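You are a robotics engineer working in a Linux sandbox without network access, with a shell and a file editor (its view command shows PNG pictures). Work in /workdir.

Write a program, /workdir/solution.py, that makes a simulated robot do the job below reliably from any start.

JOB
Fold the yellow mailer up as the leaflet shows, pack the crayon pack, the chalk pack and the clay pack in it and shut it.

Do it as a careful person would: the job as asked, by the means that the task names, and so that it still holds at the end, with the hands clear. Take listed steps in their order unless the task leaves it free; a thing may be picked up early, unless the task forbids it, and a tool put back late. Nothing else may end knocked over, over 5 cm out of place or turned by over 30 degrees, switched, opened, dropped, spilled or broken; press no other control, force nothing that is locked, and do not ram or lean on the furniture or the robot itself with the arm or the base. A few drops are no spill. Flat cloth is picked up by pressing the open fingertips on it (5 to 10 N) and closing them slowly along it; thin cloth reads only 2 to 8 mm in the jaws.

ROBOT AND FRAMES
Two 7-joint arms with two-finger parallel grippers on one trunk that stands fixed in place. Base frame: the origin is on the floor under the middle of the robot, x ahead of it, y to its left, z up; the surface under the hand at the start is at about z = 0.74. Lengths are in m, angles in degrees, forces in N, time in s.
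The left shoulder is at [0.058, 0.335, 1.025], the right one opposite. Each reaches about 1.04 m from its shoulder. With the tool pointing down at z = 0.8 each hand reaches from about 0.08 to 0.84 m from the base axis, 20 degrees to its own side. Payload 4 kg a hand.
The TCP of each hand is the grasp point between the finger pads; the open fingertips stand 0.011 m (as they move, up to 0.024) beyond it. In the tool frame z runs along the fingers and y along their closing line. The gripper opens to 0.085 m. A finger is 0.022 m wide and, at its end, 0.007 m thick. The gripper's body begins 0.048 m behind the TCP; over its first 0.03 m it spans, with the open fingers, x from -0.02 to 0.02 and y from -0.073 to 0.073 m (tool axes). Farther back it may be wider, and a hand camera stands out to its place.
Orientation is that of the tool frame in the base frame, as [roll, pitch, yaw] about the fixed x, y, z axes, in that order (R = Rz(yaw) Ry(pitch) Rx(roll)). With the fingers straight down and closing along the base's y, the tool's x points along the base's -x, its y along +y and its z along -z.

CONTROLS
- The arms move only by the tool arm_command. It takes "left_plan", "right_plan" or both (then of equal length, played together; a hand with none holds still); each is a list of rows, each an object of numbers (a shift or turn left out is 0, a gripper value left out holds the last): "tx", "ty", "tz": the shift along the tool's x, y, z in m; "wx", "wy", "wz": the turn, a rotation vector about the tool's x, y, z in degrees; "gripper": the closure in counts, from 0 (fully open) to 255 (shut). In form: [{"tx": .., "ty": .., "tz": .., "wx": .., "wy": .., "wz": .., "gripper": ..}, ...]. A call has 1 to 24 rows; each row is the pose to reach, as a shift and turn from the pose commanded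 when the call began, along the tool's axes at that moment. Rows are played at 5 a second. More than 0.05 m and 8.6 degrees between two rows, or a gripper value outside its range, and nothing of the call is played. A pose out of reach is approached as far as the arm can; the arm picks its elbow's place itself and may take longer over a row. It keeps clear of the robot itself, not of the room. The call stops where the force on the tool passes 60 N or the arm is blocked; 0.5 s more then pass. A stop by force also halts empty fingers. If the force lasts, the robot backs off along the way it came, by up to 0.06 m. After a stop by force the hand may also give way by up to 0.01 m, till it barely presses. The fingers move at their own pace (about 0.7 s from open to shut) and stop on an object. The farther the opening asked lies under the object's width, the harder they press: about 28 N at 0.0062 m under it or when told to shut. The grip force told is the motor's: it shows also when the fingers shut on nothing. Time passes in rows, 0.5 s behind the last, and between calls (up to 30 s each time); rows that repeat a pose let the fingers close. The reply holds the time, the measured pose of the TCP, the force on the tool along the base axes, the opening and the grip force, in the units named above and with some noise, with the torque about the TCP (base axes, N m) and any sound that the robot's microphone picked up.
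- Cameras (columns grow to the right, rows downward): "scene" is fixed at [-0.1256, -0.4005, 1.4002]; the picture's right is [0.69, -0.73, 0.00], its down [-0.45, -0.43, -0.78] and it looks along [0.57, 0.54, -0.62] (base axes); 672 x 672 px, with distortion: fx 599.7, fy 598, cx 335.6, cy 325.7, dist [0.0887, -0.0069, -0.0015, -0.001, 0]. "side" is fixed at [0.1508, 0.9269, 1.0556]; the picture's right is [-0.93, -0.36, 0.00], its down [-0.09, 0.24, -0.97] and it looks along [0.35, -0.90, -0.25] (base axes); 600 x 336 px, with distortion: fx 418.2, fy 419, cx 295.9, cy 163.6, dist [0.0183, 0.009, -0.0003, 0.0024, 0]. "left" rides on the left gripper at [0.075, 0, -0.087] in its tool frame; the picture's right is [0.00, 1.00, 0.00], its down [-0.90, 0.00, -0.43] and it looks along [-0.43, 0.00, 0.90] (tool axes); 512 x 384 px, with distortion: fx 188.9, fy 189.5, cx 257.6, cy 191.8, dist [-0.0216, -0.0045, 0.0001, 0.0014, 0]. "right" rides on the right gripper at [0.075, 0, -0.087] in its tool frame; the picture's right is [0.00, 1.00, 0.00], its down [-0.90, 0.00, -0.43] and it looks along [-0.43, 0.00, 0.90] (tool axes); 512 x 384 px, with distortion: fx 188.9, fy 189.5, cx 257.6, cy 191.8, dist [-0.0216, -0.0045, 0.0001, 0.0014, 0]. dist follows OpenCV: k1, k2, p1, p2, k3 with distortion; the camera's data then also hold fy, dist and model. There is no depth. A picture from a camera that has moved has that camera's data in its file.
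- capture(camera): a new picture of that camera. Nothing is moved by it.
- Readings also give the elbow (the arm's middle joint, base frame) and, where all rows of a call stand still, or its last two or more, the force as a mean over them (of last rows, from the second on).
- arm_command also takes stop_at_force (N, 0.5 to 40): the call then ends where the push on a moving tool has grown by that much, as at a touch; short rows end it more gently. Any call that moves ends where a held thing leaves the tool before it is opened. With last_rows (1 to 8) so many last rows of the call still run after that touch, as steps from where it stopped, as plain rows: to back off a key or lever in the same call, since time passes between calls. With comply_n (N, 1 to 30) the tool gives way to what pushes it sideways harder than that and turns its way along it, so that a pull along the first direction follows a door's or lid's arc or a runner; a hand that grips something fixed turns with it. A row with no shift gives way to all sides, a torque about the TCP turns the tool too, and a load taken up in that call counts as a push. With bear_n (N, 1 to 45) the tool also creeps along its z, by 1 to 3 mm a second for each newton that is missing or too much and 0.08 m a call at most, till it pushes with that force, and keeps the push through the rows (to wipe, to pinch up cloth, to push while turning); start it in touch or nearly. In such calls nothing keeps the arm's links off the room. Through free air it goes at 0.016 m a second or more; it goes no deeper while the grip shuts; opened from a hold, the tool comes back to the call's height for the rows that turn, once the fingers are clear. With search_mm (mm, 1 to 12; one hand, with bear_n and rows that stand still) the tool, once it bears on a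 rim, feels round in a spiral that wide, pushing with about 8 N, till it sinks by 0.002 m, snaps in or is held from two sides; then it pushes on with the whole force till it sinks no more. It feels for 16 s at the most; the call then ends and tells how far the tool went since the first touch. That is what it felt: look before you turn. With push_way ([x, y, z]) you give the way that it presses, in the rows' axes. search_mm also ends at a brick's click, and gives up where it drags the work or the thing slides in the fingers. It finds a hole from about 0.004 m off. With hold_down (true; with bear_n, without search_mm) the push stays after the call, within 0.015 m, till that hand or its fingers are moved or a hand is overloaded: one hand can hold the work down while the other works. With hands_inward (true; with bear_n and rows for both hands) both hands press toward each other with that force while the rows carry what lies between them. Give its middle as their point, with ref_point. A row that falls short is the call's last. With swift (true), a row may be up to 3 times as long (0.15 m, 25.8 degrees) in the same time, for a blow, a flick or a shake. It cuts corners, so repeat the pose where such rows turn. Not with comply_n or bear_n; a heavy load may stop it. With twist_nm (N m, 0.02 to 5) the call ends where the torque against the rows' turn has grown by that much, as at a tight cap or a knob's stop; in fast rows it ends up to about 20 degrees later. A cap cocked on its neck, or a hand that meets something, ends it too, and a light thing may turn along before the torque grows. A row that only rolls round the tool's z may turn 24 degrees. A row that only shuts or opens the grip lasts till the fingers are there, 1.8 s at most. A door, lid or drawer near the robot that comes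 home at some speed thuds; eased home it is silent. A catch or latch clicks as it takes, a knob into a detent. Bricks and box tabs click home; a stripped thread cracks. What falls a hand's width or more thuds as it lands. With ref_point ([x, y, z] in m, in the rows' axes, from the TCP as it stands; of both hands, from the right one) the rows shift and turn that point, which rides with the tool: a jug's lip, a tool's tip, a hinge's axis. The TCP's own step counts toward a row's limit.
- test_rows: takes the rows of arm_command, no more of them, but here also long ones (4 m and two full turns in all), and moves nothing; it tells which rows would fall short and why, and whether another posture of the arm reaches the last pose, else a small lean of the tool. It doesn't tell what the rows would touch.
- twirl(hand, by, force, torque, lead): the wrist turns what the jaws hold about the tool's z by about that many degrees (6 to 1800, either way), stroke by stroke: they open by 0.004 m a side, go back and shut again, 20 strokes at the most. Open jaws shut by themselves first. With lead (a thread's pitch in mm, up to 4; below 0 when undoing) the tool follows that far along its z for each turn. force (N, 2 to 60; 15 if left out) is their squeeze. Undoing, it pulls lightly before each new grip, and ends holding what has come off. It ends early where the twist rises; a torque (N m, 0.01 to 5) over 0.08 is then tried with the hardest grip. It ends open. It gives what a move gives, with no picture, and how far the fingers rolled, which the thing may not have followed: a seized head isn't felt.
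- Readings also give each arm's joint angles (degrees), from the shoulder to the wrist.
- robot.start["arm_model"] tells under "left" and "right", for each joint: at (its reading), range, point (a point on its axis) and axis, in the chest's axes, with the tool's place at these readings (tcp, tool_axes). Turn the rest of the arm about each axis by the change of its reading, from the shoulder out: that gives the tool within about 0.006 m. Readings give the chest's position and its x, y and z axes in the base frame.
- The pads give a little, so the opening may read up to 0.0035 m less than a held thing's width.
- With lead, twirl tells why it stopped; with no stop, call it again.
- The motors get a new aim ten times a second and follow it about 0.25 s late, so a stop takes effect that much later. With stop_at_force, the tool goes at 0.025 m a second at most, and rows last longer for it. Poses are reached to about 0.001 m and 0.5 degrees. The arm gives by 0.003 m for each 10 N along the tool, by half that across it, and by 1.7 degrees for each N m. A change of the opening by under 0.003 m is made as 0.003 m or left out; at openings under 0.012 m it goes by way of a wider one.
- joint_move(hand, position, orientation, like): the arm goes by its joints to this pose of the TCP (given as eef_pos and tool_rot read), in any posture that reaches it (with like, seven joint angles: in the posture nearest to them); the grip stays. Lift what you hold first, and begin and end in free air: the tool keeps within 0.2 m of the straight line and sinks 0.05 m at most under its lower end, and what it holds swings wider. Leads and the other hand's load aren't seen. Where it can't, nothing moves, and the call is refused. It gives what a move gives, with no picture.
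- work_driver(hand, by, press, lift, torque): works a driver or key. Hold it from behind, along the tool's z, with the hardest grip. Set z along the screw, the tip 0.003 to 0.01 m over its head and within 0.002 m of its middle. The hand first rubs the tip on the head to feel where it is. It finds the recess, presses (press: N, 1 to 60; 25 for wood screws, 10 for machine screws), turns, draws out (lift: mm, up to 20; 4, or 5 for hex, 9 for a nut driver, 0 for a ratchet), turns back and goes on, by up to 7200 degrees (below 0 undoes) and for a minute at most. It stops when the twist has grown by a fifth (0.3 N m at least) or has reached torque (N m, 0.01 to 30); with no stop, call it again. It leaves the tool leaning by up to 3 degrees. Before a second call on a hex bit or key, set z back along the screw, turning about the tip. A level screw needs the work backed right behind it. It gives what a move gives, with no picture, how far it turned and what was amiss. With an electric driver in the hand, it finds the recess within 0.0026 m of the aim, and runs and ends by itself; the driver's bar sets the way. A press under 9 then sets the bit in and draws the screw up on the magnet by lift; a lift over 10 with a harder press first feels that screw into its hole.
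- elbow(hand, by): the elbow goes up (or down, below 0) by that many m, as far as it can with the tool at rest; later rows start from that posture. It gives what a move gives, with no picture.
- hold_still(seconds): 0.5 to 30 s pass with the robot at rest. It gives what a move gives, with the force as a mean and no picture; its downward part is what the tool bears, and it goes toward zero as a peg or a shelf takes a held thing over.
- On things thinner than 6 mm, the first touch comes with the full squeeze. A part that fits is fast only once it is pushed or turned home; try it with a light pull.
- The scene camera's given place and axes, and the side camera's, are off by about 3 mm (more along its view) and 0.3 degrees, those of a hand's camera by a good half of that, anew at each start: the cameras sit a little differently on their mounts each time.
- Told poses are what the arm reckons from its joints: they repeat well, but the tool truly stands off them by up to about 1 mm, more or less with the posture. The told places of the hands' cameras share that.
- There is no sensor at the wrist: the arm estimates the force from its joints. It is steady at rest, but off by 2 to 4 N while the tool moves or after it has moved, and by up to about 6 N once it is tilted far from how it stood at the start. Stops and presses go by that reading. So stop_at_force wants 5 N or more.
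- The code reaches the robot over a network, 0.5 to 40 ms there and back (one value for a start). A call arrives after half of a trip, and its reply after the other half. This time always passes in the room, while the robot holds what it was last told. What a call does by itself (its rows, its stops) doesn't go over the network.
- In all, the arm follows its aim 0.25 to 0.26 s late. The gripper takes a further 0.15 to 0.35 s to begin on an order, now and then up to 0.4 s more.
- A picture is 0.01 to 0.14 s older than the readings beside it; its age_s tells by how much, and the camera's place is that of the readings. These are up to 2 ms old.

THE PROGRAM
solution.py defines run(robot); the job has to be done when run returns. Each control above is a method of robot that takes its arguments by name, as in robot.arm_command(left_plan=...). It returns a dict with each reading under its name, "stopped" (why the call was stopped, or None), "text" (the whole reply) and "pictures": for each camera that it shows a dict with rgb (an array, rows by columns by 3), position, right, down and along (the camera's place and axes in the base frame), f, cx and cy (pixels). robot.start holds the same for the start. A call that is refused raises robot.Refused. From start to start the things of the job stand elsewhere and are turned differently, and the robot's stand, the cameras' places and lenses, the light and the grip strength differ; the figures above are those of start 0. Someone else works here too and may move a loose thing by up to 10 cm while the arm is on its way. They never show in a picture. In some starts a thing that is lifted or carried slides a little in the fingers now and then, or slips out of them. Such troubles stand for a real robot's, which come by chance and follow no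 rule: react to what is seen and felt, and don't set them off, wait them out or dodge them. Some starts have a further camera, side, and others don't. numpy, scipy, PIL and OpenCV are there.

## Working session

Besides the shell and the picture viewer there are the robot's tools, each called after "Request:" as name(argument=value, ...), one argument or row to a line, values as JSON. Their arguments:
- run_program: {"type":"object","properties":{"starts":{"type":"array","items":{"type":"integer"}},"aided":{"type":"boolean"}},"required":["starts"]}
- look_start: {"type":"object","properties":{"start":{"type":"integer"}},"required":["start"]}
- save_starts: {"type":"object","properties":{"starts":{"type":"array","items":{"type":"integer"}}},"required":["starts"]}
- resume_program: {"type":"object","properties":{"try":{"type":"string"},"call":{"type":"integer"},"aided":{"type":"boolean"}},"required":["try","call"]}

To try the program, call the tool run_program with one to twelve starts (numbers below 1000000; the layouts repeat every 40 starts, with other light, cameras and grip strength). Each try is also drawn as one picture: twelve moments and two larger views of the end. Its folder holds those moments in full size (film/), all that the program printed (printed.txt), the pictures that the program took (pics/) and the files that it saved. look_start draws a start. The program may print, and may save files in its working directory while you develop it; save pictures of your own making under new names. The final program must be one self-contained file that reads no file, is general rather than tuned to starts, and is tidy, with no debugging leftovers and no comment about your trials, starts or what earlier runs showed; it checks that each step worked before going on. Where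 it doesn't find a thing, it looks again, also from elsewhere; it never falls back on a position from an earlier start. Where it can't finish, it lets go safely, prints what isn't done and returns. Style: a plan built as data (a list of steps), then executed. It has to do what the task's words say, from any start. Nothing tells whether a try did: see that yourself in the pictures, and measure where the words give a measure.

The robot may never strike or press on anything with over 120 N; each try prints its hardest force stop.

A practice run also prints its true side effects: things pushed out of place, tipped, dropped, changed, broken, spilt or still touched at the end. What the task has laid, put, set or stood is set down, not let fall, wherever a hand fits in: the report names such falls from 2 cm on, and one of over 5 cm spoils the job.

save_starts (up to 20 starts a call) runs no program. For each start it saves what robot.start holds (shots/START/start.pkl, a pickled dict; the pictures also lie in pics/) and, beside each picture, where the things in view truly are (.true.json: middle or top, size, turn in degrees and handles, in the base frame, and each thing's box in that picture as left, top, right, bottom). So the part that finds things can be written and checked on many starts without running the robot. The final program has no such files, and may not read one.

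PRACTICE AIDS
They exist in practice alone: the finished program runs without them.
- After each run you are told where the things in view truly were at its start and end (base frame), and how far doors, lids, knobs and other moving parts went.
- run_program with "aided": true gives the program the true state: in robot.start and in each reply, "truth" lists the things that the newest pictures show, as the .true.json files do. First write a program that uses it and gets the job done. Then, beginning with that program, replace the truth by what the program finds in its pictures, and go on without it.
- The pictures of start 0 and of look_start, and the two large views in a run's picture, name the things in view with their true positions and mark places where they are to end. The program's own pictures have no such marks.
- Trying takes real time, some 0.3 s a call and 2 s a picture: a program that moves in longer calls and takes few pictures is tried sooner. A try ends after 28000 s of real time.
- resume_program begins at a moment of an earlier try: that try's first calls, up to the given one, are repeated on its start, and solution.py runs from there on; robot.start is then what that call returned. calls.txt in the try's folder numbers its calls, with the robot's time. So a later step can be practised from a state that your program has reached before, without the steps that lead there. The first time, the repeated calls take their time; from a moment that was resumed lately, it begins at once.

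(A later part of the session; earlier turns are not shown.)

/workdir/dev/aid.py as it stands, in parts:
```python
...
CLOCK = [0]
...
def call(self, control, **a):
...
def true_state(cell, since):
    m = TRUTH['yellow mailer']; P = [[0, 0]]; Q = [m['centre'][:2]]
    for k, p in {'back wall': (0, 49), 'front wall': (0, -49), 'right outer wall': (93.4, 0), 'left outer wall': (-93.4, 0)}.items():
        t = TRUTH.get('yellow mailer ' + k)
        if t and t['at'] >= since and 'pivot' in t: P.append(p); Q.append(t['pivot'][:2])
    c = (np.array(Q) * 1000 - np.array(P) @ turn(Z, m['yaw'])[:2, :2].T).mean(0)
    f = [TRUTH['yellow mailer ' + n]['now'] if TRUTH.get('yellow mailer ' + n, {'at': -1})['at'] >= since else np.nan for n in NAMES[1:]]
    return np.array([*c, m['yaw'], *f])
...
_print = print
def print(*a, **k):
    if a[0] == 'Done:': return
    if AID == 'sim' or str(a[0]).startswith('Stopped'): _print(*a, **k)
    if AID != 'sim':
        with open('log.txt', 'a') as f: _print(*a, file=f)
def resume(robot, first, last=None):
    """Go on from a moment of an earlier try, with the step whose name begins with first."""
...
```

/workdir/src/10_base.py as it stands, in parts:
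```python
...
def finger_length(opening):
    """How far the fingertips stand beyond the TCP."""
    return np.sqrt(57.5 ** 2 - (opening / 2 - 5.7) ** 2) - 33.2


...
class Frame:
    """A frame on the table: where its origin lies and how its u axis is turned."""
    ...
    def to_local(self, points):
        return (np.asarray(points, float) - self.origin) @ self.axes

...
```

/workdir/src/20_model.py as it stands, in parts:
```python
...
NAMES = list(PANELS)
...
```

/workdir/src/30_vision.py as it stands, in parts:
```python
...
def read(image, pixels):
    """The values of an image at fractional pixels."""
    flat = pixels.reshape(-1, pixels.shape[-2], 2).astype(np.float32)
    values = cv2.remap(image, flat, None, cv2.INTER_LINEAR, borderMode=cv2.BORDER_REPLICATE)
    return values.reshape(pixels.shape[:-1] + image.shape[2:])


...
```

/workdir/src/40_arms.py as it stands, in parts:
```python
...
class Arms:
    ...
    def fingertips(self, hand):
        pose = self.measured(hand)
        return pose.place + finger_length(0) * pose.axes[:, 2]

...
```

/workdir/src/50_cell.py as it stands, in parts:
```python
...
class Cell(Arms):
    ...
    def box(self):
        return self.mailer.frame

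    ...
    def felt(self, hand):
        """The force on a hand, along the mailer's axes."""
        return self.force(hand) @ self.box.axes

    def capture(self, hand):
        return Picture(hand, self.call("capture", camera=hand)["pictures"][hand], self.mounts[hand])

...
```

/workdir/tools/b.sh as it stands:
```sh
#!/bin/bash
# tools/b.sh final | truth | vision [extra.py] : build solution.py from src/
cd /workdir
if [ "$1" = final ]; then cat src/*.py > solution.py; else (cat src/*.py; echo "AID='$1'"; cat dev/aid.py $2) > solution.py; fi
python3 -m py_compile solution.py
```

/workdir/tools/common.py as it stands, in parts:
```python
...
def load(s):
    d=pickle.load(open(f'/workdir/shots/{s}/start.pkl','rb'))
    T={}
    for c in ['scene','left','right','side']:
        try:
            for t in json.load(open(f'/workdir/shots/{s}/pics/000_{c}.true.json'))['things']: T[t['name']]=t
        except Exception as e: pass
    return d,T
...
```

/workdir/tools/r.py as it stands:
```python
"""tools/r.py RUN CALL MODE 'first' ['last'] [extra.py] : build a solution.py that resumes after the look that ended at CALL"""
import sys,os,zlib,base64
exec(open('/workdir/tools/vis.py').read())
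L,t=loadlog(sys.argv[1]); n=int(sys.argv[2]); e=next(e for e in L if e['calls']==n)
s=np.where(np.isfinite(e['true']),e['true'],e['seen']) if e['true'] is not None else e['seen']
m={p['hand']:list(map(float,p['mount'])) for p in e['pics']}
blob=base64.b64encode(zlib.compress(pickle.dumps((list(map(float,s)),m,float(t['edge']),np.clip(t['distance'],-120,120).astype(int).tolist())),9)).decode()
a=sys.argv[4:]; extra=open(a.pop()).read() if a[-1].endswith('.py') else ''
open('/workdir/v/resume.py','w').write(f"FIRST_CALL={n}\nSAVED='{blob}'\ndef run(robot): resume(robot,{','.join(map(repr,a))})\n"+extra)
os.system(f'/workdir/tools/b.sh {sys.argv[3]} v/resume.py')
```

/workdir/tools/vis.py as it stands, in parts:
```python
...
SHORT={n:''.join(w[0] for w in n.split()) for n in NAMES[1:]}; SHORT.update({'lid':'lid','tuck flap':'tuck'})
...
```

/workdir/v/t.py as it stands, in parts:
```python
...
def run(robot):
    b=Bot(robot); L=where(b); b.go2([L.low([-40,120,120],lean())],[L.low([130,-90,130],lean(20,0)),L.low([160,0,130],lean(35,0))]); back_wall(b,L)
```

```bash
cd /workdir && cat src/30_vision.py src/32_track.py src/34_table.py src/36_packs.py
```

```text
# ---------------------------------------------------------------- seeing

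CARD_YELLOW = 0.30


def disc(size):
    return cv2.getStructuringElement(cv2.MORPH_ELLIPSE, (size, size))


def read(image, pixels):
    """The values of an image at fractional pixels."""
    flat = pixels.reshape(-1, pixels.shape[-2], 2).astype(np.float32)
    values = cv2.remap(image, flat, None, cv2.INTER_LINEAR, borderMode=cv2.BORDER_REPLICATE)
    return values.reshape(pixels.shape[:-1] + image.shape[2:])


class Picture:
    """A hand camera's picture. mount corrects the camera's told pose: a shift and a turn in its own axes."""

    def __init__(self, hand, data, mount):
        self.hand, self.data = hand, data
        self.remount(mount)
        self.rgb = cv2.GaussianBlur(np.asarray(data["rgb"], np.float32), (0, 0), 0.6) + 4
        red, green, blue = np.moveaxis(self.rgb, 2, 0)
        self.yellow = (green - blue) / (green + blue)
        self.card = (self.yellow > CARD_YELLOW) & (red > 0.95 * green)
        light = np.log(self.rgb.sum(2))
        self.dark_line = cv2.morphologyEx(light, cv2.MORPH_BLACKHAT, disc(7))
        black = ((self.rgb.max(2) < 85) & (np.ptp(self.rgb, axis=2) < 22)).astype(np.uint8)
        column, row = int(data["cx"]), int(data["cy"])
        black[row + 16:, column - 12:column + 12] = 1
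        gripper = cv2.dilate(cv2.morphologyEx(black, cv2.MORPH_OPEN, disc(5)), disc(13))
        self.clear = np.pad(1.0 - gripper[3:-3, 3:-3], 3).astype(np.float32)
        self.vote = (2.0 * self.card - 1).astype(np.float32) * self.clear

    def remount(self, mount):
        told = np.array([self.data[name] for name in ("right", "down", "along")], float).T
        self.mount = np.array(mount, float)
        self.eye = 1000 * np.array(self.data["position"], float) + told @ self.mount[:3]
        self.axes = told @ Rotation.from_rotvec(self.mount[3:], degrees=True).as_matrix()

    def project(self, points):
        local = (points - self.eye) @ self.axes
        x, y = np.moveaxis(np.clip(local[..., :2] / np.maximum(local[..., 2:], 1), -1.8, 1.8), -1, 0)
        k1, k2, p1, p2, k3 = self.data.get("dist", [0] * 5)
        r2 = x * x + y * y
        gain = 1 + r2 * (k1 + r2 * (k2 + r2 * k3))
        x, y = x * gain + 2 * p1 * x * y + p2 * (r2 + 2 * x * x), y * gain + 2 * p2 * x * y + p1 * (r2 + 2 * y * y)
        f = self.data["f"]
        return np.stack([f * x + self.data["cx"], self.data.get("fy", f) * y + self.data["cy"]], -1) - 0.5

    def on_level(self, pixels, z):
        """The points at a height that some pixels show."""
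        f, centre = self.data["f"], (self.data["cx"] - 0.5, self.data["cy"] - 0.5)
        lens = np.array([(f, 0, centre[0]), (0, self.data.get("fy", f), centre[1]), (0, 0, 1)])
        slopes = cv2.undistortPoints(pixels[:, None], lens, np.array(self.data.get("dist", [0] * 5), float))[:, 0]
        rays = np.pad(slopes, ((0, 0), (0, 1)), constant_values=1) @ self.axes.T
        return self.eye + rays * (z - self.eye[2]) / np.minimum(rays[:, 2:], -0.05)

    def covered(self, mailer):
        """The pixels that the mailer would cover."""
        mask = np.zeros(self.card.shape, np.uint8)
        for outline in mailer.outlines():
            cv2.fillPoly(mask, [np.round(8 * self.project(outline)).astype(np.int32)], 1, shift=3)
        return mask > 0


def overlap(mailer, pictures):
    """Yellow pixels that the mailer would cover, less the others that it would cover."""
    return sum(picture.vote[picture.covered(mailer)].sum() for picture in pictures)


def search_pose(mailer, pictures, reach, swing):
    """The mailer where it covers the yellow best, within reach and swing of where it was."""
    points = mailer.frame.to_local(np.concatenate(
        [outline + share * (outline.mean(0) - outline) for outline in mailer.outlines() for share in (0.05, 0.5)]))
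    votes = [cv2.GaussianBlur(picture.vote, (0, 0), 2) for picture in pictures]

    def slide(place, yaw, reach):
        for step in (20, 6, 2):
            shifts = np.array(list(product(*[step * np.arange(-(reach // step), reach // step + 1)] * 2, [0])))
            placed = Frame(*place, yaw).to_base(points) + shifts[:, None]
            score = sum(read(vote, picture.project(placed)).sum(1) for vote, picture in zip(votes, pictures))
            place, reach = place + shifts[score.argmax(), :2], min(reach, step)
        return mailer.moved(*place, yaw)

    for step in (6, 2):
        x, y, yaw = mailer.state[:3]
        mailer = max((slide(vec(x, y), yaw + more, reach) for more in np.arange(-swing, swing + 1, step)),
                     key=lambda candidate: overlap(candidate, pictures))
        reach, swing = 12, 4
    return mailer


Edges = namedtuple("Edges", "panel point pixel normal outer")


def visible_edges(mailer, picture):
    """The edge points that a picture should show: outer ones, where yellow ends, and inner ones,
    where the card's dark cut face stands before other panels."""
    middle = mailer.place(EDGE_PANEL, EDGE_POINT)
    sight = unit(middle - picture.eye)
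    distance = np.linalg.norm(middle - picture.eye, axis=1)
    pixel_size = distance / picture.data["f"]
    out, face = mailer.carry(EDGE_PANEL, EDGE_OUT), mailer.axes[EDGE_PANEL, :, 2]
    across = unit(np.cross(np.cross(face, out), sight))
    across *= np.where((across * out).sum(1) < 0, -1, 1)[:, None]
    offset = across * pixel_size[:, None]
    others = EDGE_PANEL != np.arange(len(NAMES))[:, None]
    before = [np.where(others, mailer.meets(picture.eye, middle + k * offset), np.inf).min(0) for k in (-2, 0)]
    unhidden = np.minimum(*before) > 1 - 6 / distance
    inside, near, far = (np.isfinite(mailer.meets(picture.eye, middle + k * offset)).any(0) for k in (-3.5, 2.5, 5))
    outer = inside & ~near & ~far
    inner = inside & near & far & EDGE_CUT & (-2 * HALF_CARD * (sight * out).sum(1) > 0.75 * pixel_size)
    point = EDGE_POINT - np.outer(outer * HALF_CARD * np.sign((sight * face).sum(1)), Z)
    pixel = picture.project(mailer.place(EDGE_PANEL, point))
    tangent = unit(picture.project(middle + np.cross(face, out)) - picture.project(middle))
    normal = tangent[:, ::-1] * (1, -1)
    normal *= np.sign((normal * (picture.project(middle + offset) - picture.project(middle))).sum(1))[:, None]
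    keep = unhidden & (outer | inner) & (read(picture.clear, pixel) > 0.99)
    return Edges(EDGE_PANEL[keep], point[keep], pixel[keep], normal[keep], outer[keep])


def find_edges(edges, picture, reach):
    """How many pixels along its normal each edge really lies; NaN where it isn't found."""
    steps = np.arange(-reach - 2, reach + 2.1, 0.5)
    line = edges.pixel[:, None] + steps[:, None] * edges.normal[:, None]
    yellow, dark = read(picture.yellow, line), read(picture.dark_line, line)
    inside, outside = yellow[:, :-6], yellow[:, 6:]
    drop = (inside - outside) * (inside > CARD_YELLOW) * (outside < CARD_YELLOW)
    strength = np.where(edges.outer[:, None], drop / 0.1, dark[:, 3:-3] / 0.15)
    strength *= read(picture.clear, line)[:, 3:-3] > 0.5
    middle = steps[3:-3]
    peak = (strength * np.exp(-0.3 * (middle / reach) ** 2)).argmax(1)
    weight = np.maximum(strength - 0.5 * strength.max(1, keepdims=True), 0) * (np.abs(middle - middle[peak, None]) < 2)
    found = strength[np.arange(len(peak)), peak] > 1
    return np.where(found, (weight * middle).sum(1) / np.maximum(weight.sum(1), 1e-9), np.nan)


def fit(mailer, pictures, slack, mount_slack=0):
    """Draw the model's edges onto the pictures' edges. slack tells how far each number of the state
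    may be off, mount_slack the same for the cameras' mounts, which are then corrected too.
    Returns the mailer and the share of its outer edges that lie where the pictures show them."""
    count = len(mailer.state)
    mounts = {picture.hand: picture.mount for picture in pictures}
    slack = np.concatenate([slack, *[mount_slack * vec(1, 1, 1, 0.1, 0.1, 0.1)] * len(mounts)])
    free = np.flatnonzero(slack)
    first = np.concatenate([mailer.state, *mounts.values()])

    def adopt(numbers):
        for picture in pictures:
            picture.remount(numbers[count:].reshape(-1, 6)[list(mounts).index(picture.hand)])
        return Mailer(numbers[:count])

    def along_normals(numbers):
        model = adopt(numbers)
        return np.concatenate([(picture.project(model.place(e.panel, e.point)) * e.normal).sum(1)
                               for picture, e in zip(pictures, edges)])

    numbers = first.copy()
    for reach in (7, 5, 3, 2, 2):
        mailer = adopt(numbers)
        edges = [visible_edges(mailer, picture) for picture in pictures]
        seen = [(e, picture) for e, picture in zip(edges, pictures) if len(e.panel)]
        if not seen:
            return mailer, 0.0
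        miss = np.concatenate([find_edges(e, picture, reach) for e, picture in seen])
        found, now = np.isfinite(miss), along_normals(numbers)
        slopes = np.stack([(along_normals(numbers + 0.1 * np.eye(len(first))[k]) - now) / 0.1 for k in free], 1)[found]
        left, prior = miss[found], np.diag(slack[free] ** -2.0)
        for scale in (reach, reach / 2, reach / 3):
            weighted = slopes.T * (0.5 / (1 + (left / scale) ** 2) ** 2)
            change = np.linalg.solve(weighted @ slopes + prior,
                                     weighted @ miss[found] + prior @ (first - numbers)[free])
            left = miss[found] - slopes @ change
        numbers[free] += change
    outer = np.concatenate([e.outer for e in edges])
    return adopt(numbers), (np.abs(left[outer[found]]) < 1.5).sum() / max(outer.sum(), 40)


def scan_crease(mailer, pictures, name, angles):
    """The mailer with one crease at the angle that explains the pictures best."""
    likely = mailer.fold[name]
    return max((mailer.changed({name: angle}) for angle in angles),
               key=lambda model: overlap(model, pictures) - 1.5 * abs(model.fold[name] - likely))


def lid_by_print(mailer, pictures):
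    """A lid that is nearly shut doesn't show in the outline. But only at its true angle does its print
    look the same in two pictures."""
    spots = np.array(list(product(range(-70, 71, 2), range(120, 192, 2), [-HALF_CARD])), float)

    def likeness(model):
        points = model.place(NAMES.index("lid"), spots)
        colours = [np.log(read(picture.rgb, picture.project(points))) for picture in pictures]
        return np.corrcoef([(colour - colour.mean(0)).ravel() for colour in colours])[0, 1]

    best = max((mailer.changed({"lid": angle}) for angle in range(40, 105)), key=likeness)
    return best if likeness(best) > 0.7 else mailer.changed({"lid": min(mailer.fold["lid"], 80)})


def held_fast(mailer, changed):
    """The creases that the locked sides hold fast, with their angles."""
    locked = [side for side in HANDS if mailer.fold[f"{side} outer wall"] > 80 and f"{side} outer wall" not in changed]
    parts = {"outer wall": 89.5, "wall top": 94, "inner wall": 85.5, "front ear": 89.5, "back ear": 89.5}
    walls = {"front wall": 90, "back wall": 90} if len(locked) == 2 else {}
    return {**{f"{side} {part}": angle for side in locked for part, angle in parts.items()}, **walls}


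def track(mailer, pictures, changed):
    """Follow the mailer from its likely state to the one in the pictures."""
    fast = held_fast(mailer, changed)
    mailer = mailer.changed(fast)
    still = [*fast, "tuck flap"]
    slack = vec(10, 10, 5, *[12 if name in changed else 0 if name in still else 3 for name in NAMES[1:]])
    results = []
    for reach, swing in ((20, 6), (140, 42)):
        model = search_pose(mailer, pictures, reach, swing)
        for name in NAMES:
            if name in changed:
                model = scan_crease(model, pictures, name, range(0, 120, 3))
        results.append(fit(model, pictures, slack))
        if results[-1][1] > 0.75:
            break
    model, quality = max(results, key=lambda result: result[1])
    return lid_by_print(model, pictures) if model.fold["lid"] > 55 else model, quality
class TableMap:
    """Where the table is free: bare wood, or the blank lying on it. What no picture shows isn't free."""
    STEP = 3.0
    CORNER = vec(100, -450)

    def __init__(self, pictures):
        rows, columns = np.mgrid[:290, :380]
        grid = np.stack([self.CORNER[0] + self.STEP * rows, self.CORNER[1] + self.STEP * columns, TABLE + 0 * rows], -1)
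        warmth = np.zeros(rows.shape)
        for picture in pictures:
            pixels = picture.project(grid)
            red, green, blue = np.moveaxis(read(picture.rgb, pixels), -1, 0)
            seen = np.maximum((red - blue) / (red + blue), 1.7 * (green - blue) / (green + blue))
            warmth = np.maximum(warmth, seen * (read(picture.clear, pixels) > 0.99))
        wood = np.median(warmth[(warmth > 0.12) & (warmth < 0.38)])
        taken = warmth < 0.58 * wood
        _, labels, stats, _ = cv2.connectedComponentsWithStats(taken.astype(np.uint8))
        free = ~taken | (stats[labels, cv2.CC_STAT_AREA] < 350)
        _, labels, stats, _ = cv2.connectedComponentsWithStats(free.astype(np.uint8), connectivity=4)
        free = labels == 1 + stats[1:, cv2.CC_STAT_AREA].argmax()
        width = free.sum(1)
        first = int(np.argmax(width > 0.6 * width.max()))
        self.edge = self.CORNER[0] + self.STEP * first
        free[:first + 3] = True
        inside, outside = (cv2.distanceTransform(part.astype(np.uint8), cv2.DIST_L2, 5) for part in (free, ~free))
        self.distance = self.STEP * (inside - outside)

    def gap(self, points):
        """How far points lie from the things on the table."""
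        return read(self.distance, ((points[..., :2] - self.CORNER) / self.STEP)[..., ::-1])


# Each pack's colour: its strongest channel, and by what factor that passes the other two.
PACK_COLOURS = {"crayon pack": (0, 1.9), "chalk pack": (2, 1.3), "clay pack": (1, 1.25)}
PACK_LENGTH, PACK_WIDTH, PACK_HEIGHT = 78.0, 42.0, 17.0
PACK_CORNERS = np.array(list(product((-0.5, 0.5), (-0.5, 0.5), (0, 1)))) * (PACK_WIDTH, PACK_LENGTH, PACK_HEIGHT)
ALL_ROUND = np.array([(cos(angle), sin(angle)) for angle in range(0, 360, 15)]).T
Pack = namedtuple("Pack", "frame base misfit")


def in_colour(picture, name):
    channel, factor = PACK_COLOURS[name]
    others = np.delete(picture.rgb, channel, 2).max(2)
    return picture.rgb[..., channel] > np.maximum(factor * others, others + 9)


def colour_patches(picture, name):
    """The hulls of the patches in a pack's colour, largest first."""
    mask = in_colour(picture, name).astype(np.uint8)
    contours = cv2.findContours(mask, cv2.RETR_EXTERNAL, cv2.CHAIN_APPROX_SIMPLE)[0]
    return [cv2.convexHull(contour)[:, 0].astype(float)
            for contour in sorted(contours, key=cv2.contourArea, reverse=True)[:5] if cv2.contourArea(contour) > 60]


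def fit_corners(picture, hull, corners, first):
    """The numbers for which corners(numbers) fill a hull best, and by how much they still miss it."""
    extent = (hull @ ALL_ROUND).max(0) + 0.4
    result = least_squares(lambda numbers: (picture.project(corners(numbers)) @ ALL_ROUND).max(0) - extent,
                           first, loss="soft_l1")
    pixel_size = np.linalg.norm(corners(result.x).mean(0) - picture.eye) / picture.data["f"]
    return result.x, pixel_size * np.sqrt(np.mean(result.fun ** 2))


def find_packs(name, pictures, base_at):
    """A pack lying flat, its length along v, fitted to each patch of its colour; the best fit comes first.
    base_at tells how far over the table a pack would lie at a place."""
    packs = []
    for picture in pictures:
        for hull in colour_patches(picture, name):
            top = picture.on_level(hull, TABLE + PACK_HEIGHT)
            centre, sides, angle = cv2.minAreaRect(top[:, :2].astype(np.float32))
            if 20 < min(sides) < 75 and 45 < max(sides) < 115:
                base = base_at(vec(*centre, TABLE))
                pose, misfit = fit_corners(picture, hull, lambda pose: Frame(*pose).to_base(PACK_CORNERS + base * Z),
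                                           [*centre, angle + 90 * (sides[0] > sides[1])])
                packs.append(Pack(Frame(*pose), base, misfit))
    return sorted(packs, key=lambda pack: pack.misfit)


def packs_inside(box, picture):
    """Where along u each pack in the mailer lies. In the shade there, only parts of a pack show its colour;
    the rest of it is told from the card."""
    places = np.arange(-84, 85)
    spots = np.array(list(product(places, range(-34, 42), [2 * HALF_CARD + PACK_HEIGHT])))
    pixels = picture.project(box.to_base(spots))

    def area(mask):
        strips = read(mask.astype(np.float32), pixels).reshape(len(places), -1).sum(1)
        return np.convolve(strips, np.ones(int(PACK_WIDTH) + 1), "same")

    coloured = {name: area(in_colour(picture, name)) for name in PACK_COLOURS}
    rest = area(~picture.card) - sum(coloured.values())
    return {name: places[((rest + 2 * own) * (own > 0.8 * own.max())).argmax()]
            for name, own in coloured.items() if own.max() > 280}
```

```bash
cd /workdir && cat tools/t.py && python3 - <<'E'
import pickle,glob,numpy as np
for d in sorted(glob.glob('runs/063*')):
    T=pickle.load(open(d+'/trace.pkl','rb'))
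    out=[];prev={'left':1,'right':1}
    for e in T:
        for h in prev:
            s=np.sign(e['q'][h][5])
            if s!=prev[h]: out.append(f"{e['n']}:{h[0]}{'+' if s>0 else '-'}({e['step'][:22]})"); prev[h]=s
    print(d[-2:],' '.join(out))
E
```

```text
"""tools/t.py RUN first last [q] : per call: tip (box frame), aim - tip, force"""
exec(open('/workdir/tools/vis.py').read())
T=pickle.load(open(sorted(glob.glob(f'/workdir/runs/{sys.argv[1]}*/trace.pkl'),key=len)[0],'rb')); np.set_printoptions(precision=0,suppress=True)
f=lambda a,p=0:' '.join(f'{x:.{p}f}' for x in a)
for e in T:
    if int(sys.argv[2])<=e['n']<=int(sys.argv[3]):
        B=Frame(*e['box'][:3]); out=[]
        for h in e['hands']:
            p,R,o=e['pose'][h]; r=e['rows'][h]; a=e['aim'][h][0]+e['aim'][h][1]@vec(r['tx'],r['ty'],r['tz'])*1000
            out.append(f"{h[0]} tip {f(B.to_local(p+finger_length(o)*R[:,2]),1)} off {f((a-p)@B.axes)} F {f(e['force'][h]@B.axes)}"+(f" o {o:.1f}/{e['grip'][h]:.0f}" if o>1 else '')+(f" q {f(e['q'][h])} el {f(np.array(e['elbow'][h])*1000)}" if len(sys.argv)>4 else ''))
        print(e['n'],[w for w in e['who'] if w not in('call','play','move','move_both')][-1][:9],' | '.join(out))
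41 29:l-(crease the right inner) 42:l+(crease the right inner) 140:r-(fold the back wall up) 154:r+(fold the back wall up) 172:r-(fold the right front e) 184:r+(fold the right back ea) 186:r-(fold the right back ea)
43 140:r-(fold the back wall up) 155:r+(fold the back wall up) 173:r-(fold the right front e) 185:r+(fold the right back ea) 187:r-(fold the right back ea)
46 178:r-(fold the right back ea) 180:r+(fold the right back ea) 229:r-(roll the right side ov) 231:r+(roll the right side ov) 233:r-(roll the right side ov) 234:r+(roll the right side ov) 245:r-(lock the right side) 247:r+(lock the right side)
47 149:r-(fold the back wall up) 163:r+(fold the back wall up) 181:r-(fold the right front e) 193:r+(fold the right back ea) 195:r-(fold the right back ea)
49 125:r-(fold the back wall up) 139:r+(fold the back wall up) 157:r-(fold the right front e) 169:r+(fold the right back ea) 171:r-(fold the right back ea)
50 186:r-(fold the right back ea) 188:r+(fold the right back ea) 237:r-(roll the right side ov) 239:r+(roll the right side ov) 241:r-(roll the right side ov) 242:r+(roll the right side ov) 253:r-(lock the right side) 255:r+(lock the right side)
51 142:r-(fold the back wall up) 156:r+(fold the back wall up) 174:r-(fold the right front e) 186:r+(fold the right back ea) 188:r-(fold the right back ea)
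52 29:l-(crease the right inner) 30:l-(crease the right inner) 33:l-(crease the right inner) 34:l-(crease the right inner) 43:l+(crease the right inner) 142:r-(fold the back wall up) 157:r+(fold the back wall up) 191:r-(fold the right back ea) 193:r+(fold the right back ea) 241:r-(roll the right side ov) 243:r+(roll the right side ov) 245:r-(roll the right side ov) 246:r+(roll the right side ov) 258:r-(lock the right side) 260:r+(lock the right side)
53 141:r-(fold the back wall up) 155:r+(fold the back wall up) 173:r-(fold the right front e) 185:r+(fold the right back ea) 187:r-(fold the right back ea)
54 125:r-(fold the back wall up) 138:r+(fold the back wall up) 156:r-(fold the right front e) 168:r+(fold the right back ea) 170:r-(fold the right back ea)
```

```bash
cd /workdir && for s in 46 50 52 43 47; do echo == $s; python3 - <<E
import pickle,subprocess
T=pickle.load(open('runs/063_start$s/trace.pkl','rb'))
n=[e['n'] for e in T if e['step']=='shut the lid']
print(subprocess.run(['python3','tools/t.py','063_start$s',str(n[0]+2),str(n[-1]-1)],capture_output=True,text=True).stdout)
E
tail -3 runs/063_start$s/log.txt | cut -c1-200; done
```

```text
== 46
449 shut_lid r tip 3.9 58.2 219.9 off 1 1 -1 F 1 -1 -1 o 66.4/0
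450 shut_lid r tip 7.4 54.3 168.1 off 0 1 1 F 1 -2 -1 o 66.4/0
451 shut_lid r tip 6.9 23.9 132.9 off 1 0 -3 F 1 0 5 o 32.8/3
452 shut_lid r tip -0.9 -10.9 100.8 off 1 1 -1 F -1 -1 3 o 32.0/3
453 shut_lid r tip -0.8 -17.7 88.7 off 1 1 -0 F 1 -1 2 o 32.0/3
454 shut_lid r tip -0.2 -21.3 76.4 off 0 1 0 F 3 1 1 o 32.0/4
455 shut_lid r tip -1.1 -30.0 72.3 off 1 -1 -3 F 1 2 4 o 57.6/2
456 shut_lid r tip -0.6 -37.5 46.2 off 1 1 -1 F 2 -1 2 o 56.3/1
457 shut_lid r tip -0.7 -67.8 122.3 off 1 2 -0 F 1 0 -1 o 56.0/0
458 shut_lid r tip -0.9 -32.5 110.0 off 1 1 -0 F 2 -1 -0
459 shut_lid r tip -0.2 -33.5 61.0 off 0 2 1 F 1 -0 -1
460 shut_lid r tip -0.0 -32.8 129.1 off 0 1 1 F 2 -2 -1

    in box {'cra': -50, 'cha': 46, 'cla': -2}
[446 673s F5] fold the tuck flap: [463.  138.9 -95. ] lid=1 tuck=58 | q0.83 [-1.5  0.6 -0.4] 
[463 705s F5] shut the lid: [462. 144. -96.] lid=92 tuck=88 | q0.83 [-1.7  0.9  0.4] tuck+5
== 50
461 shut_lid r tip 4.7 58.6 219.6 off -0 0 -0 F 2 1 -0 o 66.3/0
462 shut_lid r tip 7.1 54.5 169.0 off 1 1 0 F 1 1 -1 o 66.3/0
463 shut_lid r tip 7.2 23.7 132.3 off 1 1 -2 F 1 -0 4 o 32.4/2
464 shut_lid r tip -0.2 -10.1 101.8 off 0 0 -1 F 1 -0 4 o 33.1/3
465 shut_lid r tip -0.3 -17.1 89.3 off 0 0 -1 F 1 -1 5 o 33.1/3
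466 shut_lid r tip 0.2 -21.0 76.7 off -0 0 -0 F 0 2 4 o 33.1/3
467 shut_lid r tip 0.7 -29.4 72.0 off -1 -1 -2 F 2 4 6 o 58.5/2
468 shut_lid r tip 0.2 -34.5 53.6 off -0 -3 -7 F 3 3 13 o 61.6/8
469 shut_lid r tip 0.3 -36.0 64.2 off -0 -31 58 F 3 -1 3 o 58.5/1
470 shut_lid l tip -259.5 -59.6 250.2 off -0 -0 -0 F 1 -2 1 | r tip -0.5 -66.6 122.2 off 0 0 -0 F 2 0 0 o 56.2/0
471 shut_lid r tip -0.8 -32.2 110.6 off 1 0 -1 F -0 1 1
472 shut_lid r tip -0.2 -31.5 62.4 off 0 -1 -0 F -0 1 0
473 shut_lid r tip -0.4 -32.4 130.3 off 0 0 -0 F 1 -1 1

[458 685s F5] fold the tuck flap: [462.  131.9 -95. ] lid=1 tuck=59 | q0.87 [-0.4  0.  -0.2] 
   [469] stopped in row 4 (right hand): the held thing left the tool; the commanded pose is now the measured one
[476 719s F14] shut the lid: [455. 137. -96.] lid=92 tuck=88 | q0.85 [-0.2 -0.1 -0.3] tuck+5
== 52
473 shut_lid r tip 4.8 61.8 219.0 off -0 -1 -0 F -0 -1 0 o 66.4/0
474 shut_lid r tip 7.2 57.4 167.8 off 1 -1 1 F -0 -1 2 o 66.4/0
475 shut_lid r tip 6.9 24.2 130.7 off 1 0 -1 F -1 -1 5 o 31.6/1
476 shut_lid r tip -0.0 -9.5 100.5 off 0 -0 -0 F 2 -0 3 o 32.3/2
477 shut_lid r tip -0.4 -15.8 88.7 off 0 -1 -0 F 1 0 4 o 32.3/4
478 shut_lid r tip -0.5 -20.0 76.0 off 0 -0 1 F 3 -1 5 o 32.8/4
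479 shut_lid r tip -0.2 -29.3 70.7 off 0 -1 -1 F 1 0 6 o 57.3/1
480 shut_lid r tip -0.3 -34.2 53.5 off 0 -3 -7 F 2 0 15 o 59.6/10
481 shut_lid r tip 0.2 -34.4 62.5 off -0 -32 60 F 2 -1 3 o 56.8/0
482 shut_lid l tip -260.0 -59.5 250.0 off -0 -0 0 F -2 -1 0 | r tip -0.1 -66.1 122.0 off 0 -0 -0 F 1 -1 2 o 54.7/0
483 shut_lid r tip -0.4 -32.1 110.3 off 0 0 -0 F 1 -1 2
484 shut_lid r tip 0.3 -32.3 61.3 off -0 0 1 F 1 -1 1
485 shut_lid r tip 0.5 -31.9 130.4 off -0 -0 -0 F 0 -0 1

[470 695s F7] fold the tuck flap: [468.5 130.9 -95. ] lid=0 tuck=60 rwt=82 riw=97 | q0.79 [-0.3 -1.4 -0.3] rwt+12 riw-12
   [481] stopped in row 4 (right hand): the held thing left the tool; the commanded pose is now the measured one
[488 727s F15] shut the lid: [421.  139.8 -95. ] lid=92 tuck=88 rwt=82 riw=97 | q0.64 [ 0.8  0.9 -0.6] rwt+12 riw-12
== 43
450 shut_lid r tip 3.6 58.3 219.0 off 1 1 1 F -1 -1 -1 o 65.9/0
451 shut_lid r tip 6.8 53.0 169.2 off 1 2 1 F -1 -1 -1 o 65.9/0
452 shut_lid r tip 6.9 22.6 131.5 off 1 2 -2 F 1 -1 4 o 31.6/2
453 shut_lid r tip -0.3 -11.3 101.3 off 0 1 -1 F -1 -2 4 o 32.3/3
454 shut_lid r tip -0.3 -17.8 89.1 off 0 1 -1 F -1 -1 3 o 32.3/3
455 shut_lid r tip -0.3 -21.8 77.1 off 0 1 -1 F -2 -2 3 o 32.8/4
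456 shut_lid r tip -0.2 -32.0 70.3 off 0 1 -1 F -1 -2 3 o 56.8/2
457 shut_lid r tip -0.3 -37.9 46.2 off 0 1 -1 F -2 -1 3 o 56.4/1
458 shut_lid r tip 0.1 -66.7 121.8 off -0 0 0 F -0 -1 0 o 56.0/0
459 shut_lid r tip -0.4 -33.2 109.6 off 0 1 0 F -0 -1 -1
460 shut_lid r tip 0.1 -33.1 61.6 off -0 1 0 F -2 -1 -1
461 shut_lid r tip -0.5 -33.0 130.2 off 0 1 -0 F -2 -2 -1

   [443] right hand out of reach, approached as far as the arm can: row 18 (row 18: the arm would meet the robot's body; short by 0.004 m and 2.0 degrees)
[447 677s F5] fold the tuck flap: [461.5 129.7 -95. ] lid=1 tuck=54 | q0.88 [-0.4 -0.8 -0.1] 
[464 710s F5] shut the lid: [463. 135. -95.] lid=92 tuck=88 | q0.84 [ 0.6 -0.6 -0. ] tuck+5
== 47
463 shut_lid r tip 5.1 59.6 215.4 off -1 0 3 F 2 -2 -1 o 65.9/0
464 shut_lid r tip 8.9 56.1 166.3 off -1 -1 2 F 1 -1 -1 o 65.9/0
465 shut_lid r tip 8.4 23.8 129.7 off -1 0 0 F 2 -2 5 o 32.0/2
466 shut_lid r tip 0.4 -9.9 99.3 off -0 -0 1 F 1 -0 2 o 32.8/4
467 shut_lid r tip 0.0 -17.1 87.8 off -0 0 1 F -1 -2 3 o 32.8/3
468 shut_lid r tip 0.4 -20.8 75.5 off -1 0 1 F 1 1 5 o 32.8/4
469 shut_lid r tip 0.7 -29.2 71.0 off -1 -2 -1 F 1 3 7 o 57.9/2
470 shut_lid r tip 0.2 -35.4 53.6 off -0 -2 -7 F 2 2 14 o 62.1/5
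471 shut_lid r tip 0.6 -35.3 63.9 off -1 -31 59 F 4 -2 0 o 58.9/0
472 shut_lid l tip -260.1 -59.7 249.6 off 0 -0 0 F 1 1 0 | r tip -0.4 -66.1 122.0 off 0 -0 0 F 2 -1 0 o 56.0/0
473 shut_lid r tip -0.2 -32.2 109.8 off 0 0 0 F 2 -1 -0
474 shut_lid r tip -0.3 -32.9 61.5 off 0 1 0 F 1 -1 1
475 shut_lid r tip 0.4 -33.2 130.4 off -0 1 -0 F 1 -1 -1

[460 687s F5] fold the tuck flap: [458.2 131.  -96. ] lid=0 tuck=61 | q0.85 [-0.4  0.7  0.3] 
   [471] stopped in row 4 (right hand): the held thing left the tool; the commanded pose is now the measured one
[478 722s F14] shut the lid: [450.8 136.8 -96. ] lid=92 tuck=88 | q0.85 [ 0.5  0.8 -0.7] tuck+5
```

```bash
cd /workdir && for s in 52 46; do echo == $s; python3 - <<E
import pickle,subprocess
T=pickle.load(open('runs/063_start$s/trace.pkl','rb'))
n=[e['n'] for e in T if e['step']=='lock the right side']
print(subprocess.run(['python3','tools/t.py','063_start$s',str(n[0]+1),str(n[-1]-1)],capture_output=True,text=True).stdout)
E
grep -h "side" runs/063_start$s/log.txt | cut -c1-200; done; python3 - <<'E'
exec(open('/workdir/tools/vis.py').read())
for d in sorted(glob.glob('/workdir/runs/06[23]*')):
    T=pickle.load(open(d+'/trace.pkl','rb'))
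    P=[e for e in T if e['step']=='lock the right side' and 'pinch_ears' in e['who']]
    if not P: continue
    e=P[-1]; B=Frame(*e['box'][:3]); p,R,o=e['pose']['left']
    print(d[-2:],np.round(e['box'][:3]),np.round(B.to_local(p+finger_length(o)*R[:,2]),1),np.round(e['force']['left']@B.axes),np.round(e['q']['left']))
E
```

```text
== 52
252 pinch_ear l tip -88.7 -0.0 21.2 off -1 0 -0 F -1 -1 0 o 22.0/0
253 pinch_ear l tip -89.5 0.4 20.9 off -0 0 -0 F -2 -1 1 o 3.2/37
254 pinch_ear l tip -87.9 0.9 20.6 off -2 -0 -9 F 1 -4 20 o 3.2/37
255 pinch_ear l tip -84.3 0.8 18.8 off -6 -0 -12 F 4 -5 27 o 3.2/37
256 pinch_ear l tip -84.1 2.8 12.4 off -6 -2 -11 F 7 -1 23 o 4.1/38
257 pinch_ear l tip -82.5 3.4 8.8 off -7 -3 -11 F 7 0 27 o 4.1/38
258 lock_side r tip 177.0 -18.1 85.1 off 1 -0 -0 F 0 -1 1 o 51.9/0
259 lock_side r tip 126.2 -12.1 49.8 off 1 0 -0 F 1 -1 1 o 51.9/0
260 lock_side r tip 78.1 -12.1 54.8 off 1 0 -1 F -0 -0 2 o 40.5/0
261 lock_side r tip 74.9 -13.2 16.3 off 2 1 -1 F -0 -1 1 o 35.1/1
262 lock_side r tip 79.5 -12.3 14.7 off 2 0 -0 F -1 -2 -1 o 26.7/1
263 lock_side r tip 78.3 -13.5 15.1 off 6 1 -1 F -9 -0 -3 o 20.9/4
264 lock_side r tip 82.9 -13.7 15.3 off 4 2 -1 F -5 -2 0 o 15.5/2
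265 lock_side r tip 81.7 -13.8 14.9 off 7 2 -1 F -11 -1 -1 o 12.5/5
266 lock_side r tip 81.2 -15.2 15.0 off 8 3 -1 F -12 -2 1 o 10.8/25
267 lock_side r tip 81.2 -15.3 15.0 off 8 3 -13 F -4 -7 18 o 10.8/24
268 lock_side r tip 81.2 -14.9 12.4 off 8 3 -22 F 2 -10 32 o 10.8/24
269 lock_side r tip 85.9 -13.3 12.3 off 4 1 0 F -7 -0 -1 o 20.4/3
270 lock_side r tip 88.7 -12.7 78.2 off 1 1 -1 F 1 -1 0
271 lock_side r tip 87.1 -12.5 61.6 off 2 1 -13 F 7 -4 20
272 lock_side r tip 88.3 -12.5 70.6 off 1 0 -1 F 0 -0 1
273 lock_side r tip 88.8 -12.5 130.5 off 1 0 -1 F 1 1 1
274 lock_side l tip -89.6 0.0 130.4 off -0 0 -0 F -2 -0 -1 o 20.0/0

[169 230s F10] bring the sides within reach: [433.3 243.  -95. ] bw=71 rbe=-5 | q0.91 [ 0.2 -1.3 -0.4] 
[250 364s F37] roll the right side over: [431.  241.9 -95. ] bw=70 rfe=92 rbe=73 row=46 rwt=55 riw=12 lfe=94 | q0.93 [-0.3 -0.9  0. ] rfe-6 rbe+19 rwt-4 riw+4
[277 407s F34] lock the right side: [446.4 252.2 -88. ] fw=91 bw=89 lid=0 rfe=90 row=90 rwt=82 riw=97 lfe=94 | q0.90 [ 0.5 -0.4  0.2] rwt+26 riw-17 lfe-5
[328 492s F36] lock the left side: [432.7 240.9 -95. ] lid=0 rwt=82 riw=97 lbe=89 low=90 lwt=95 liw=84 | q0.88 [-0.3 -1.6 -0.7] lid+4 rwt+12 riw-12
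[397 598s F2] push the crayon pack aside: [468.  130.2 -95. ] rwt=82 riw=97 | q0.77 [-0.4 -0.6 -0.5] rwt+12 riw-12
[430 644s F2] push the chalk pack aside: [468.  130.2 -95. ] rwt=82 riw=97 | q0.79 [-0.4 -0.1 -0.5] rwt+12 riw-12
== 46
240 pinch_ear l tip -91.3 0.5 20.2 off 1 0 1 F 1 1 -0 o 22.0/0
241 pinch_ear l tip -91.3 0.5 20.2 off 1 0 1 F 1 0 0 o 3.2/36
242 pinch_ear l tip -91.2 0.9 20.2 off 1 -0 -8 F 0 -5 19 o 2.9/36
243 pinch_ear l tip -91.5 1.4 14.6 off 1 -1 -8 F 1 -2 18 o 3.2/36
244 pinch_ear l tip -91.3 1.5 7.9 off 1 -1 -6 F 1 -2 13 o 3.2/36
245 lock_side r tip 177.6 -17.6 85.6 off 1 -1 -1 F 1 -1 -3 o 52.0/0
246 lock_side r tip 126.5 -12.6 50.1 off 1 1 -1 F 0 -2 -3 o 52.0/0
247 lock_side r tip 78.7 -12.0 53.9 off 0 0 -1 F 1 -1 -1 o 40.0/1
248 lock_side r tip 76.9 -11.2 16.8 off 0 -1 -2 F 1 -2 2 o 34.7/2
249 lock_side r tip 81.3 -12.0 14.8 off 1 0 -0 F 1 -2 -0 o 26.8/2
250 lock_side r tip 84.4 -11.2 15.7 off 0 -1 -1 F 3 -2 3 o 20.3/2
251 lock_side r tip 86.5 -11.3 15.8 off 1 -1 -1 F 2 -2 4 o 16.0/6
252 lock_side r tip 88.2 -11.8 14.9 off 1 -0 -1 F 0 -1 0 o 10.8/0
253 lock_side l tip -89.7 1.5 5.4 off -0 -1 -3 F -2 -1 9 o 3.2/36 | r tip 89.7 -12.1 14.3 off -0 0 0 F -3 -1 0 o 11.2/2
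254 lock_side r tip 91.0 -11.8 14.3 off -1 -0 0 F -2 -1 0 o 9.2/27
255 lock_side r tip 90.9 -11.8 14.3 off -1 -0 -12 F 5 -5 19 o 9.2/27
256 lock_side r tip 90.7 -11.7 13.3 off -1 -0 -23 F 13 -9 37 o 9.2/32
257 lock_side r tip 90.2 -12.1 13.0 off -0 0 -0 F 1 -2 -1 o 20.3/0
258 lock_side r tip 90.2 -12.3 78.3 off -0 0 -1 F 2 -1 1
259 lock_side r tip 88.0 -12.3 61.6 off 1 0 -13 F 5 -4 19
260 lock_side r tip 90.1 -12.6 69.8 off -1 1 0 F 1 -2 -2
261 lock_side r tip 90.3 -12.1 131.1 off -1 0 -1 F 0 -0 -1
262 lock_side l tip -89.1 0.2 130.2 off -1 0 -0 F 3 0 -2 o 20.0/0

[157 215s F8] bring the sides within reach: [449.3 217.  -96. ] bw=72 lfe=-9 lbe=-4 lwt=0 | q0.91 [-1.4  0.8  0.4] lwt+4
[238 356s F37] roll the right side over: [444.7 216.3 -95. ] fw=73 rfe=92 rbe=73 row=46 rwt=54 lfe=94 | q0.90 [-1.2  0.7 -0.1] rfe-6 rbe+18
[265 404s F40] lock the right side: [444.9 217.4 -96. ] fw=85 bw=87 rfe=89 row=90 rwt=94 riw=85 lbe=90 | q0.93 [-2.1  0.6 -0.3] rwt+11
[280 431s F35] roll the left side over: [444.7 216.5 -96. ] fw=91 lid=0 rfe=89 rwt=94 low=41 lwt=56 liw=23 | q0.90 [-2.6 -0.3 -0.3] fw-5 lid+4
[304 468s F34] lock the left side: [443.9 215.5 -96. ] fw=91 lid=0 lbe=89 low=90 lwt=95 liw=85 | q0.85 [-2.8 -0.6 -0.3] fw-9 lid+5 lbe+4
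[373 575s F2] push the crayon pack aside: [463.  138.4 -95. ]  | q0.82 [-1.8  0.9 -0.3] 
[406 621s F3] push the chalk pack aside: [463.  138.4 -95. ]  | q0.82 [-1.5  0.8 -0.2] 
26 [446. 217. -95.] [-90.8   0.4   6.7] [ 1. -3.  8.] [-33.  48. -52. 126.  80.  37. 107.]
28 [458. 212. -95.] [-90.1   1.5   4.9] [ 0. -1.  8.] [-33.  50. -55. 123.  79.  40. 108.]
t4 [429. 303. -94.] [-89.2   1.    6.1] [-0. -1. 12.] [-58.  70. -80. 128.  89.  66. 114.]
t5 [445. 218. -95.] [-90.2   1.2   7.5] [ 2. -2. 13.] [-34.  49. -55. 126.  81.  39. 106.]
41 [446. 218. -95.] [-88.9   1.6   7.9] [-0. -1. 10.] [-33.  48. -53. 126.  80.  37. 106.]
43 [443. 228. -95.] [-89.6   2.7   7.2] [-1. -2. 13.] [-36.  49. -55. 127.  82.  38. 107.]
46 [443. 217. -95.] [-91.3   1.5   7.9] [ 1. -2. 13.] [-33.  48. -52. 126.  81.  36. 106.]
47 [445. 217. -95.] [-91.2   1.5   8.1] [1. 1. 9.] [-34.  49. -55. 126.  81.  39. 106.]
49 [446. 218. -95.] [-89.2  -0.1   7.1] [-1. -4. 18.] [-37.  53. -61. 126.  83.  45. 105.]
50 [445. 218. -95.] [-90.    1.6   7.8] [ 1. -3. 11.] [-34.  49. -55. 126.  81.  39. 106.]
51 [444. 217. -95.] [-90.    2.    5.5] [-2. -4. 11.] [-33.  48. -52. 126.  81.  36. 106.]
52 [431. 241. -95.] [-82.5   3.4   8.8] [ 7.  0. 27.] [-38.  49. -56. 128.  82.  37. 108.]
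53 [447. 217. -95.] [-90.8   1.    4.8] [-0. -2. 10.] [-33.  48. -52. 126.  81.  37. 107.]
54 [446. 219. -95.] [-89.1   0.7   7.4] [-1. -3. 14.] [-35.  49. -55. 126.  81.  39. 106.]
```

```bash
cd /workdir && cat tools/sub.py tools/vis.py && cat > v/x.py <<'E'
_pinch=pinch_ears
def pinch_ears(cell,s):
    _move=cell.move
    def move(hand,*w,**k):
        _move(hand,*w,**k); t0=CLOCK[0]; cell.capture('right'); cell.capture('left'); cell.call('capture',camera='scene')
        t=true_state(cell,t0); _print(cell.calls, cell.box.to_local(cell.fingertips(hand)), cell.felt(hand), t[:3], ' '.join(f"{SHORT[n]}={a:.0f}" for n,a in zip(NAMES[1:],t[3:]) if SHORT[n] in ('fw','bw','lfe','lbe','rfe','rbe','low')))
    cell.move=move
    r=_pinch(cell,s); del cell.move
    raise SystemExit
def run(robot):
    try: resume(robot,'lock the right','lock the right')
    except SystemExit: pass
E
python3 tools/r.py 063_start52 250 vision 'lock the right' 'lock the right' v/x.py && tail -3 runs/063_start52/calls.txt; ls runs | tail -3
```

```text
def sub(f,a,b,n=1):
    f=f if '/' in f else __import__('glob').glob(f'/workdir/src/{f}*.py')[0]
    s=open(f).read(); assert a in s,(f,a); assert n==0 or s.count(a)==n,(f,a,s.count(a)); open(f,'w').write(s.replace(a,b))
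import sys,glob,pickle,time,json
from PIL import Image
exec(''.join(open(f).read() for f in sorted(glob.glob('/workdir/src/[123]*.py'))))
np.set_printoptions(precision=2,suppress=True,linewidth=200)
def true_mailer(T):
    m=T['yellow mailer']; P=[[0,0]]; Q=[m['centre'][:2]]
    f={n:T.get('yellow mailer '+n,{}).get('now',0) for n in NAMES[1:]}
    return Mailer([m['centre'][0]*1000,m['centre'][1]*1000,m['yaw'],*f.values()])
def draw(m,p,k=2,crop=None):
    im=cv2.resize(np.asarray(p.data['rgb']),None,fx=k,fy=k,interpolation=cv2.INTER_CUBIC); e=visible_edges(m,p); d=find_edges(e,p,2) if len(e.panel) else []
    for q,o,x in zip(e.pixel,e.outer,d): cv2.circle(im,tuple(np.round(((q+.5)*k-.5)*8).astype(int)),8,(255,0,0) if not abs(x)<1.5 else (0,90,255) if o else (0,255,255),-1,shift=3)
    return im if crop is None else im[crop[0]*k:crop[1]*k]
def save(ims,cols,name='/workdir/v/a.png'):
    ims=ims+[ims[0]*0]*(-len(ims)%cols); Image.fromarray(np.vstack([np.hstack(ims[i:i+cols]) for i in range(0,len(ims),cols)])).save(name)
SHORT={n:''.join(w[0] for w in n.split()) for n in NAMES[1:]}; SHORT.update({'lid':'lid','tuck flap':'tuck'})
def loadlog(run):
    L,table=pickle.load(open(sorted(glob.glob(f'/workdir/runs/{run}*/log.pkl'),key=len)[0],'rb')); looks=[]; pics=[]
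    for e in L:
        if e['kind']=='pic': pics.append(e)
        else: e['pics']=pics; pics=[]; looks.append(e)
    return looks,table
def pic(e): return Picture(e['hand'],{**e['data'],'rgb':cv2.imdecode(e['data']['rgb'],1)},e['mount'])
def show(s,ref=None,tol=2.5): return ' '.join(f'{SHORT[n]}={a:.0f}' for k,(n,a) in enumerate(zip(NAMES[1:],s[3:])) if np.isfinite(a) and (ref is None or not abs(a-ref[3+k])<tol))
486 727.0 s arm_command
487 727.0 s capture
488 727.1 s capture
063_start52
063_start53
063_start54
```

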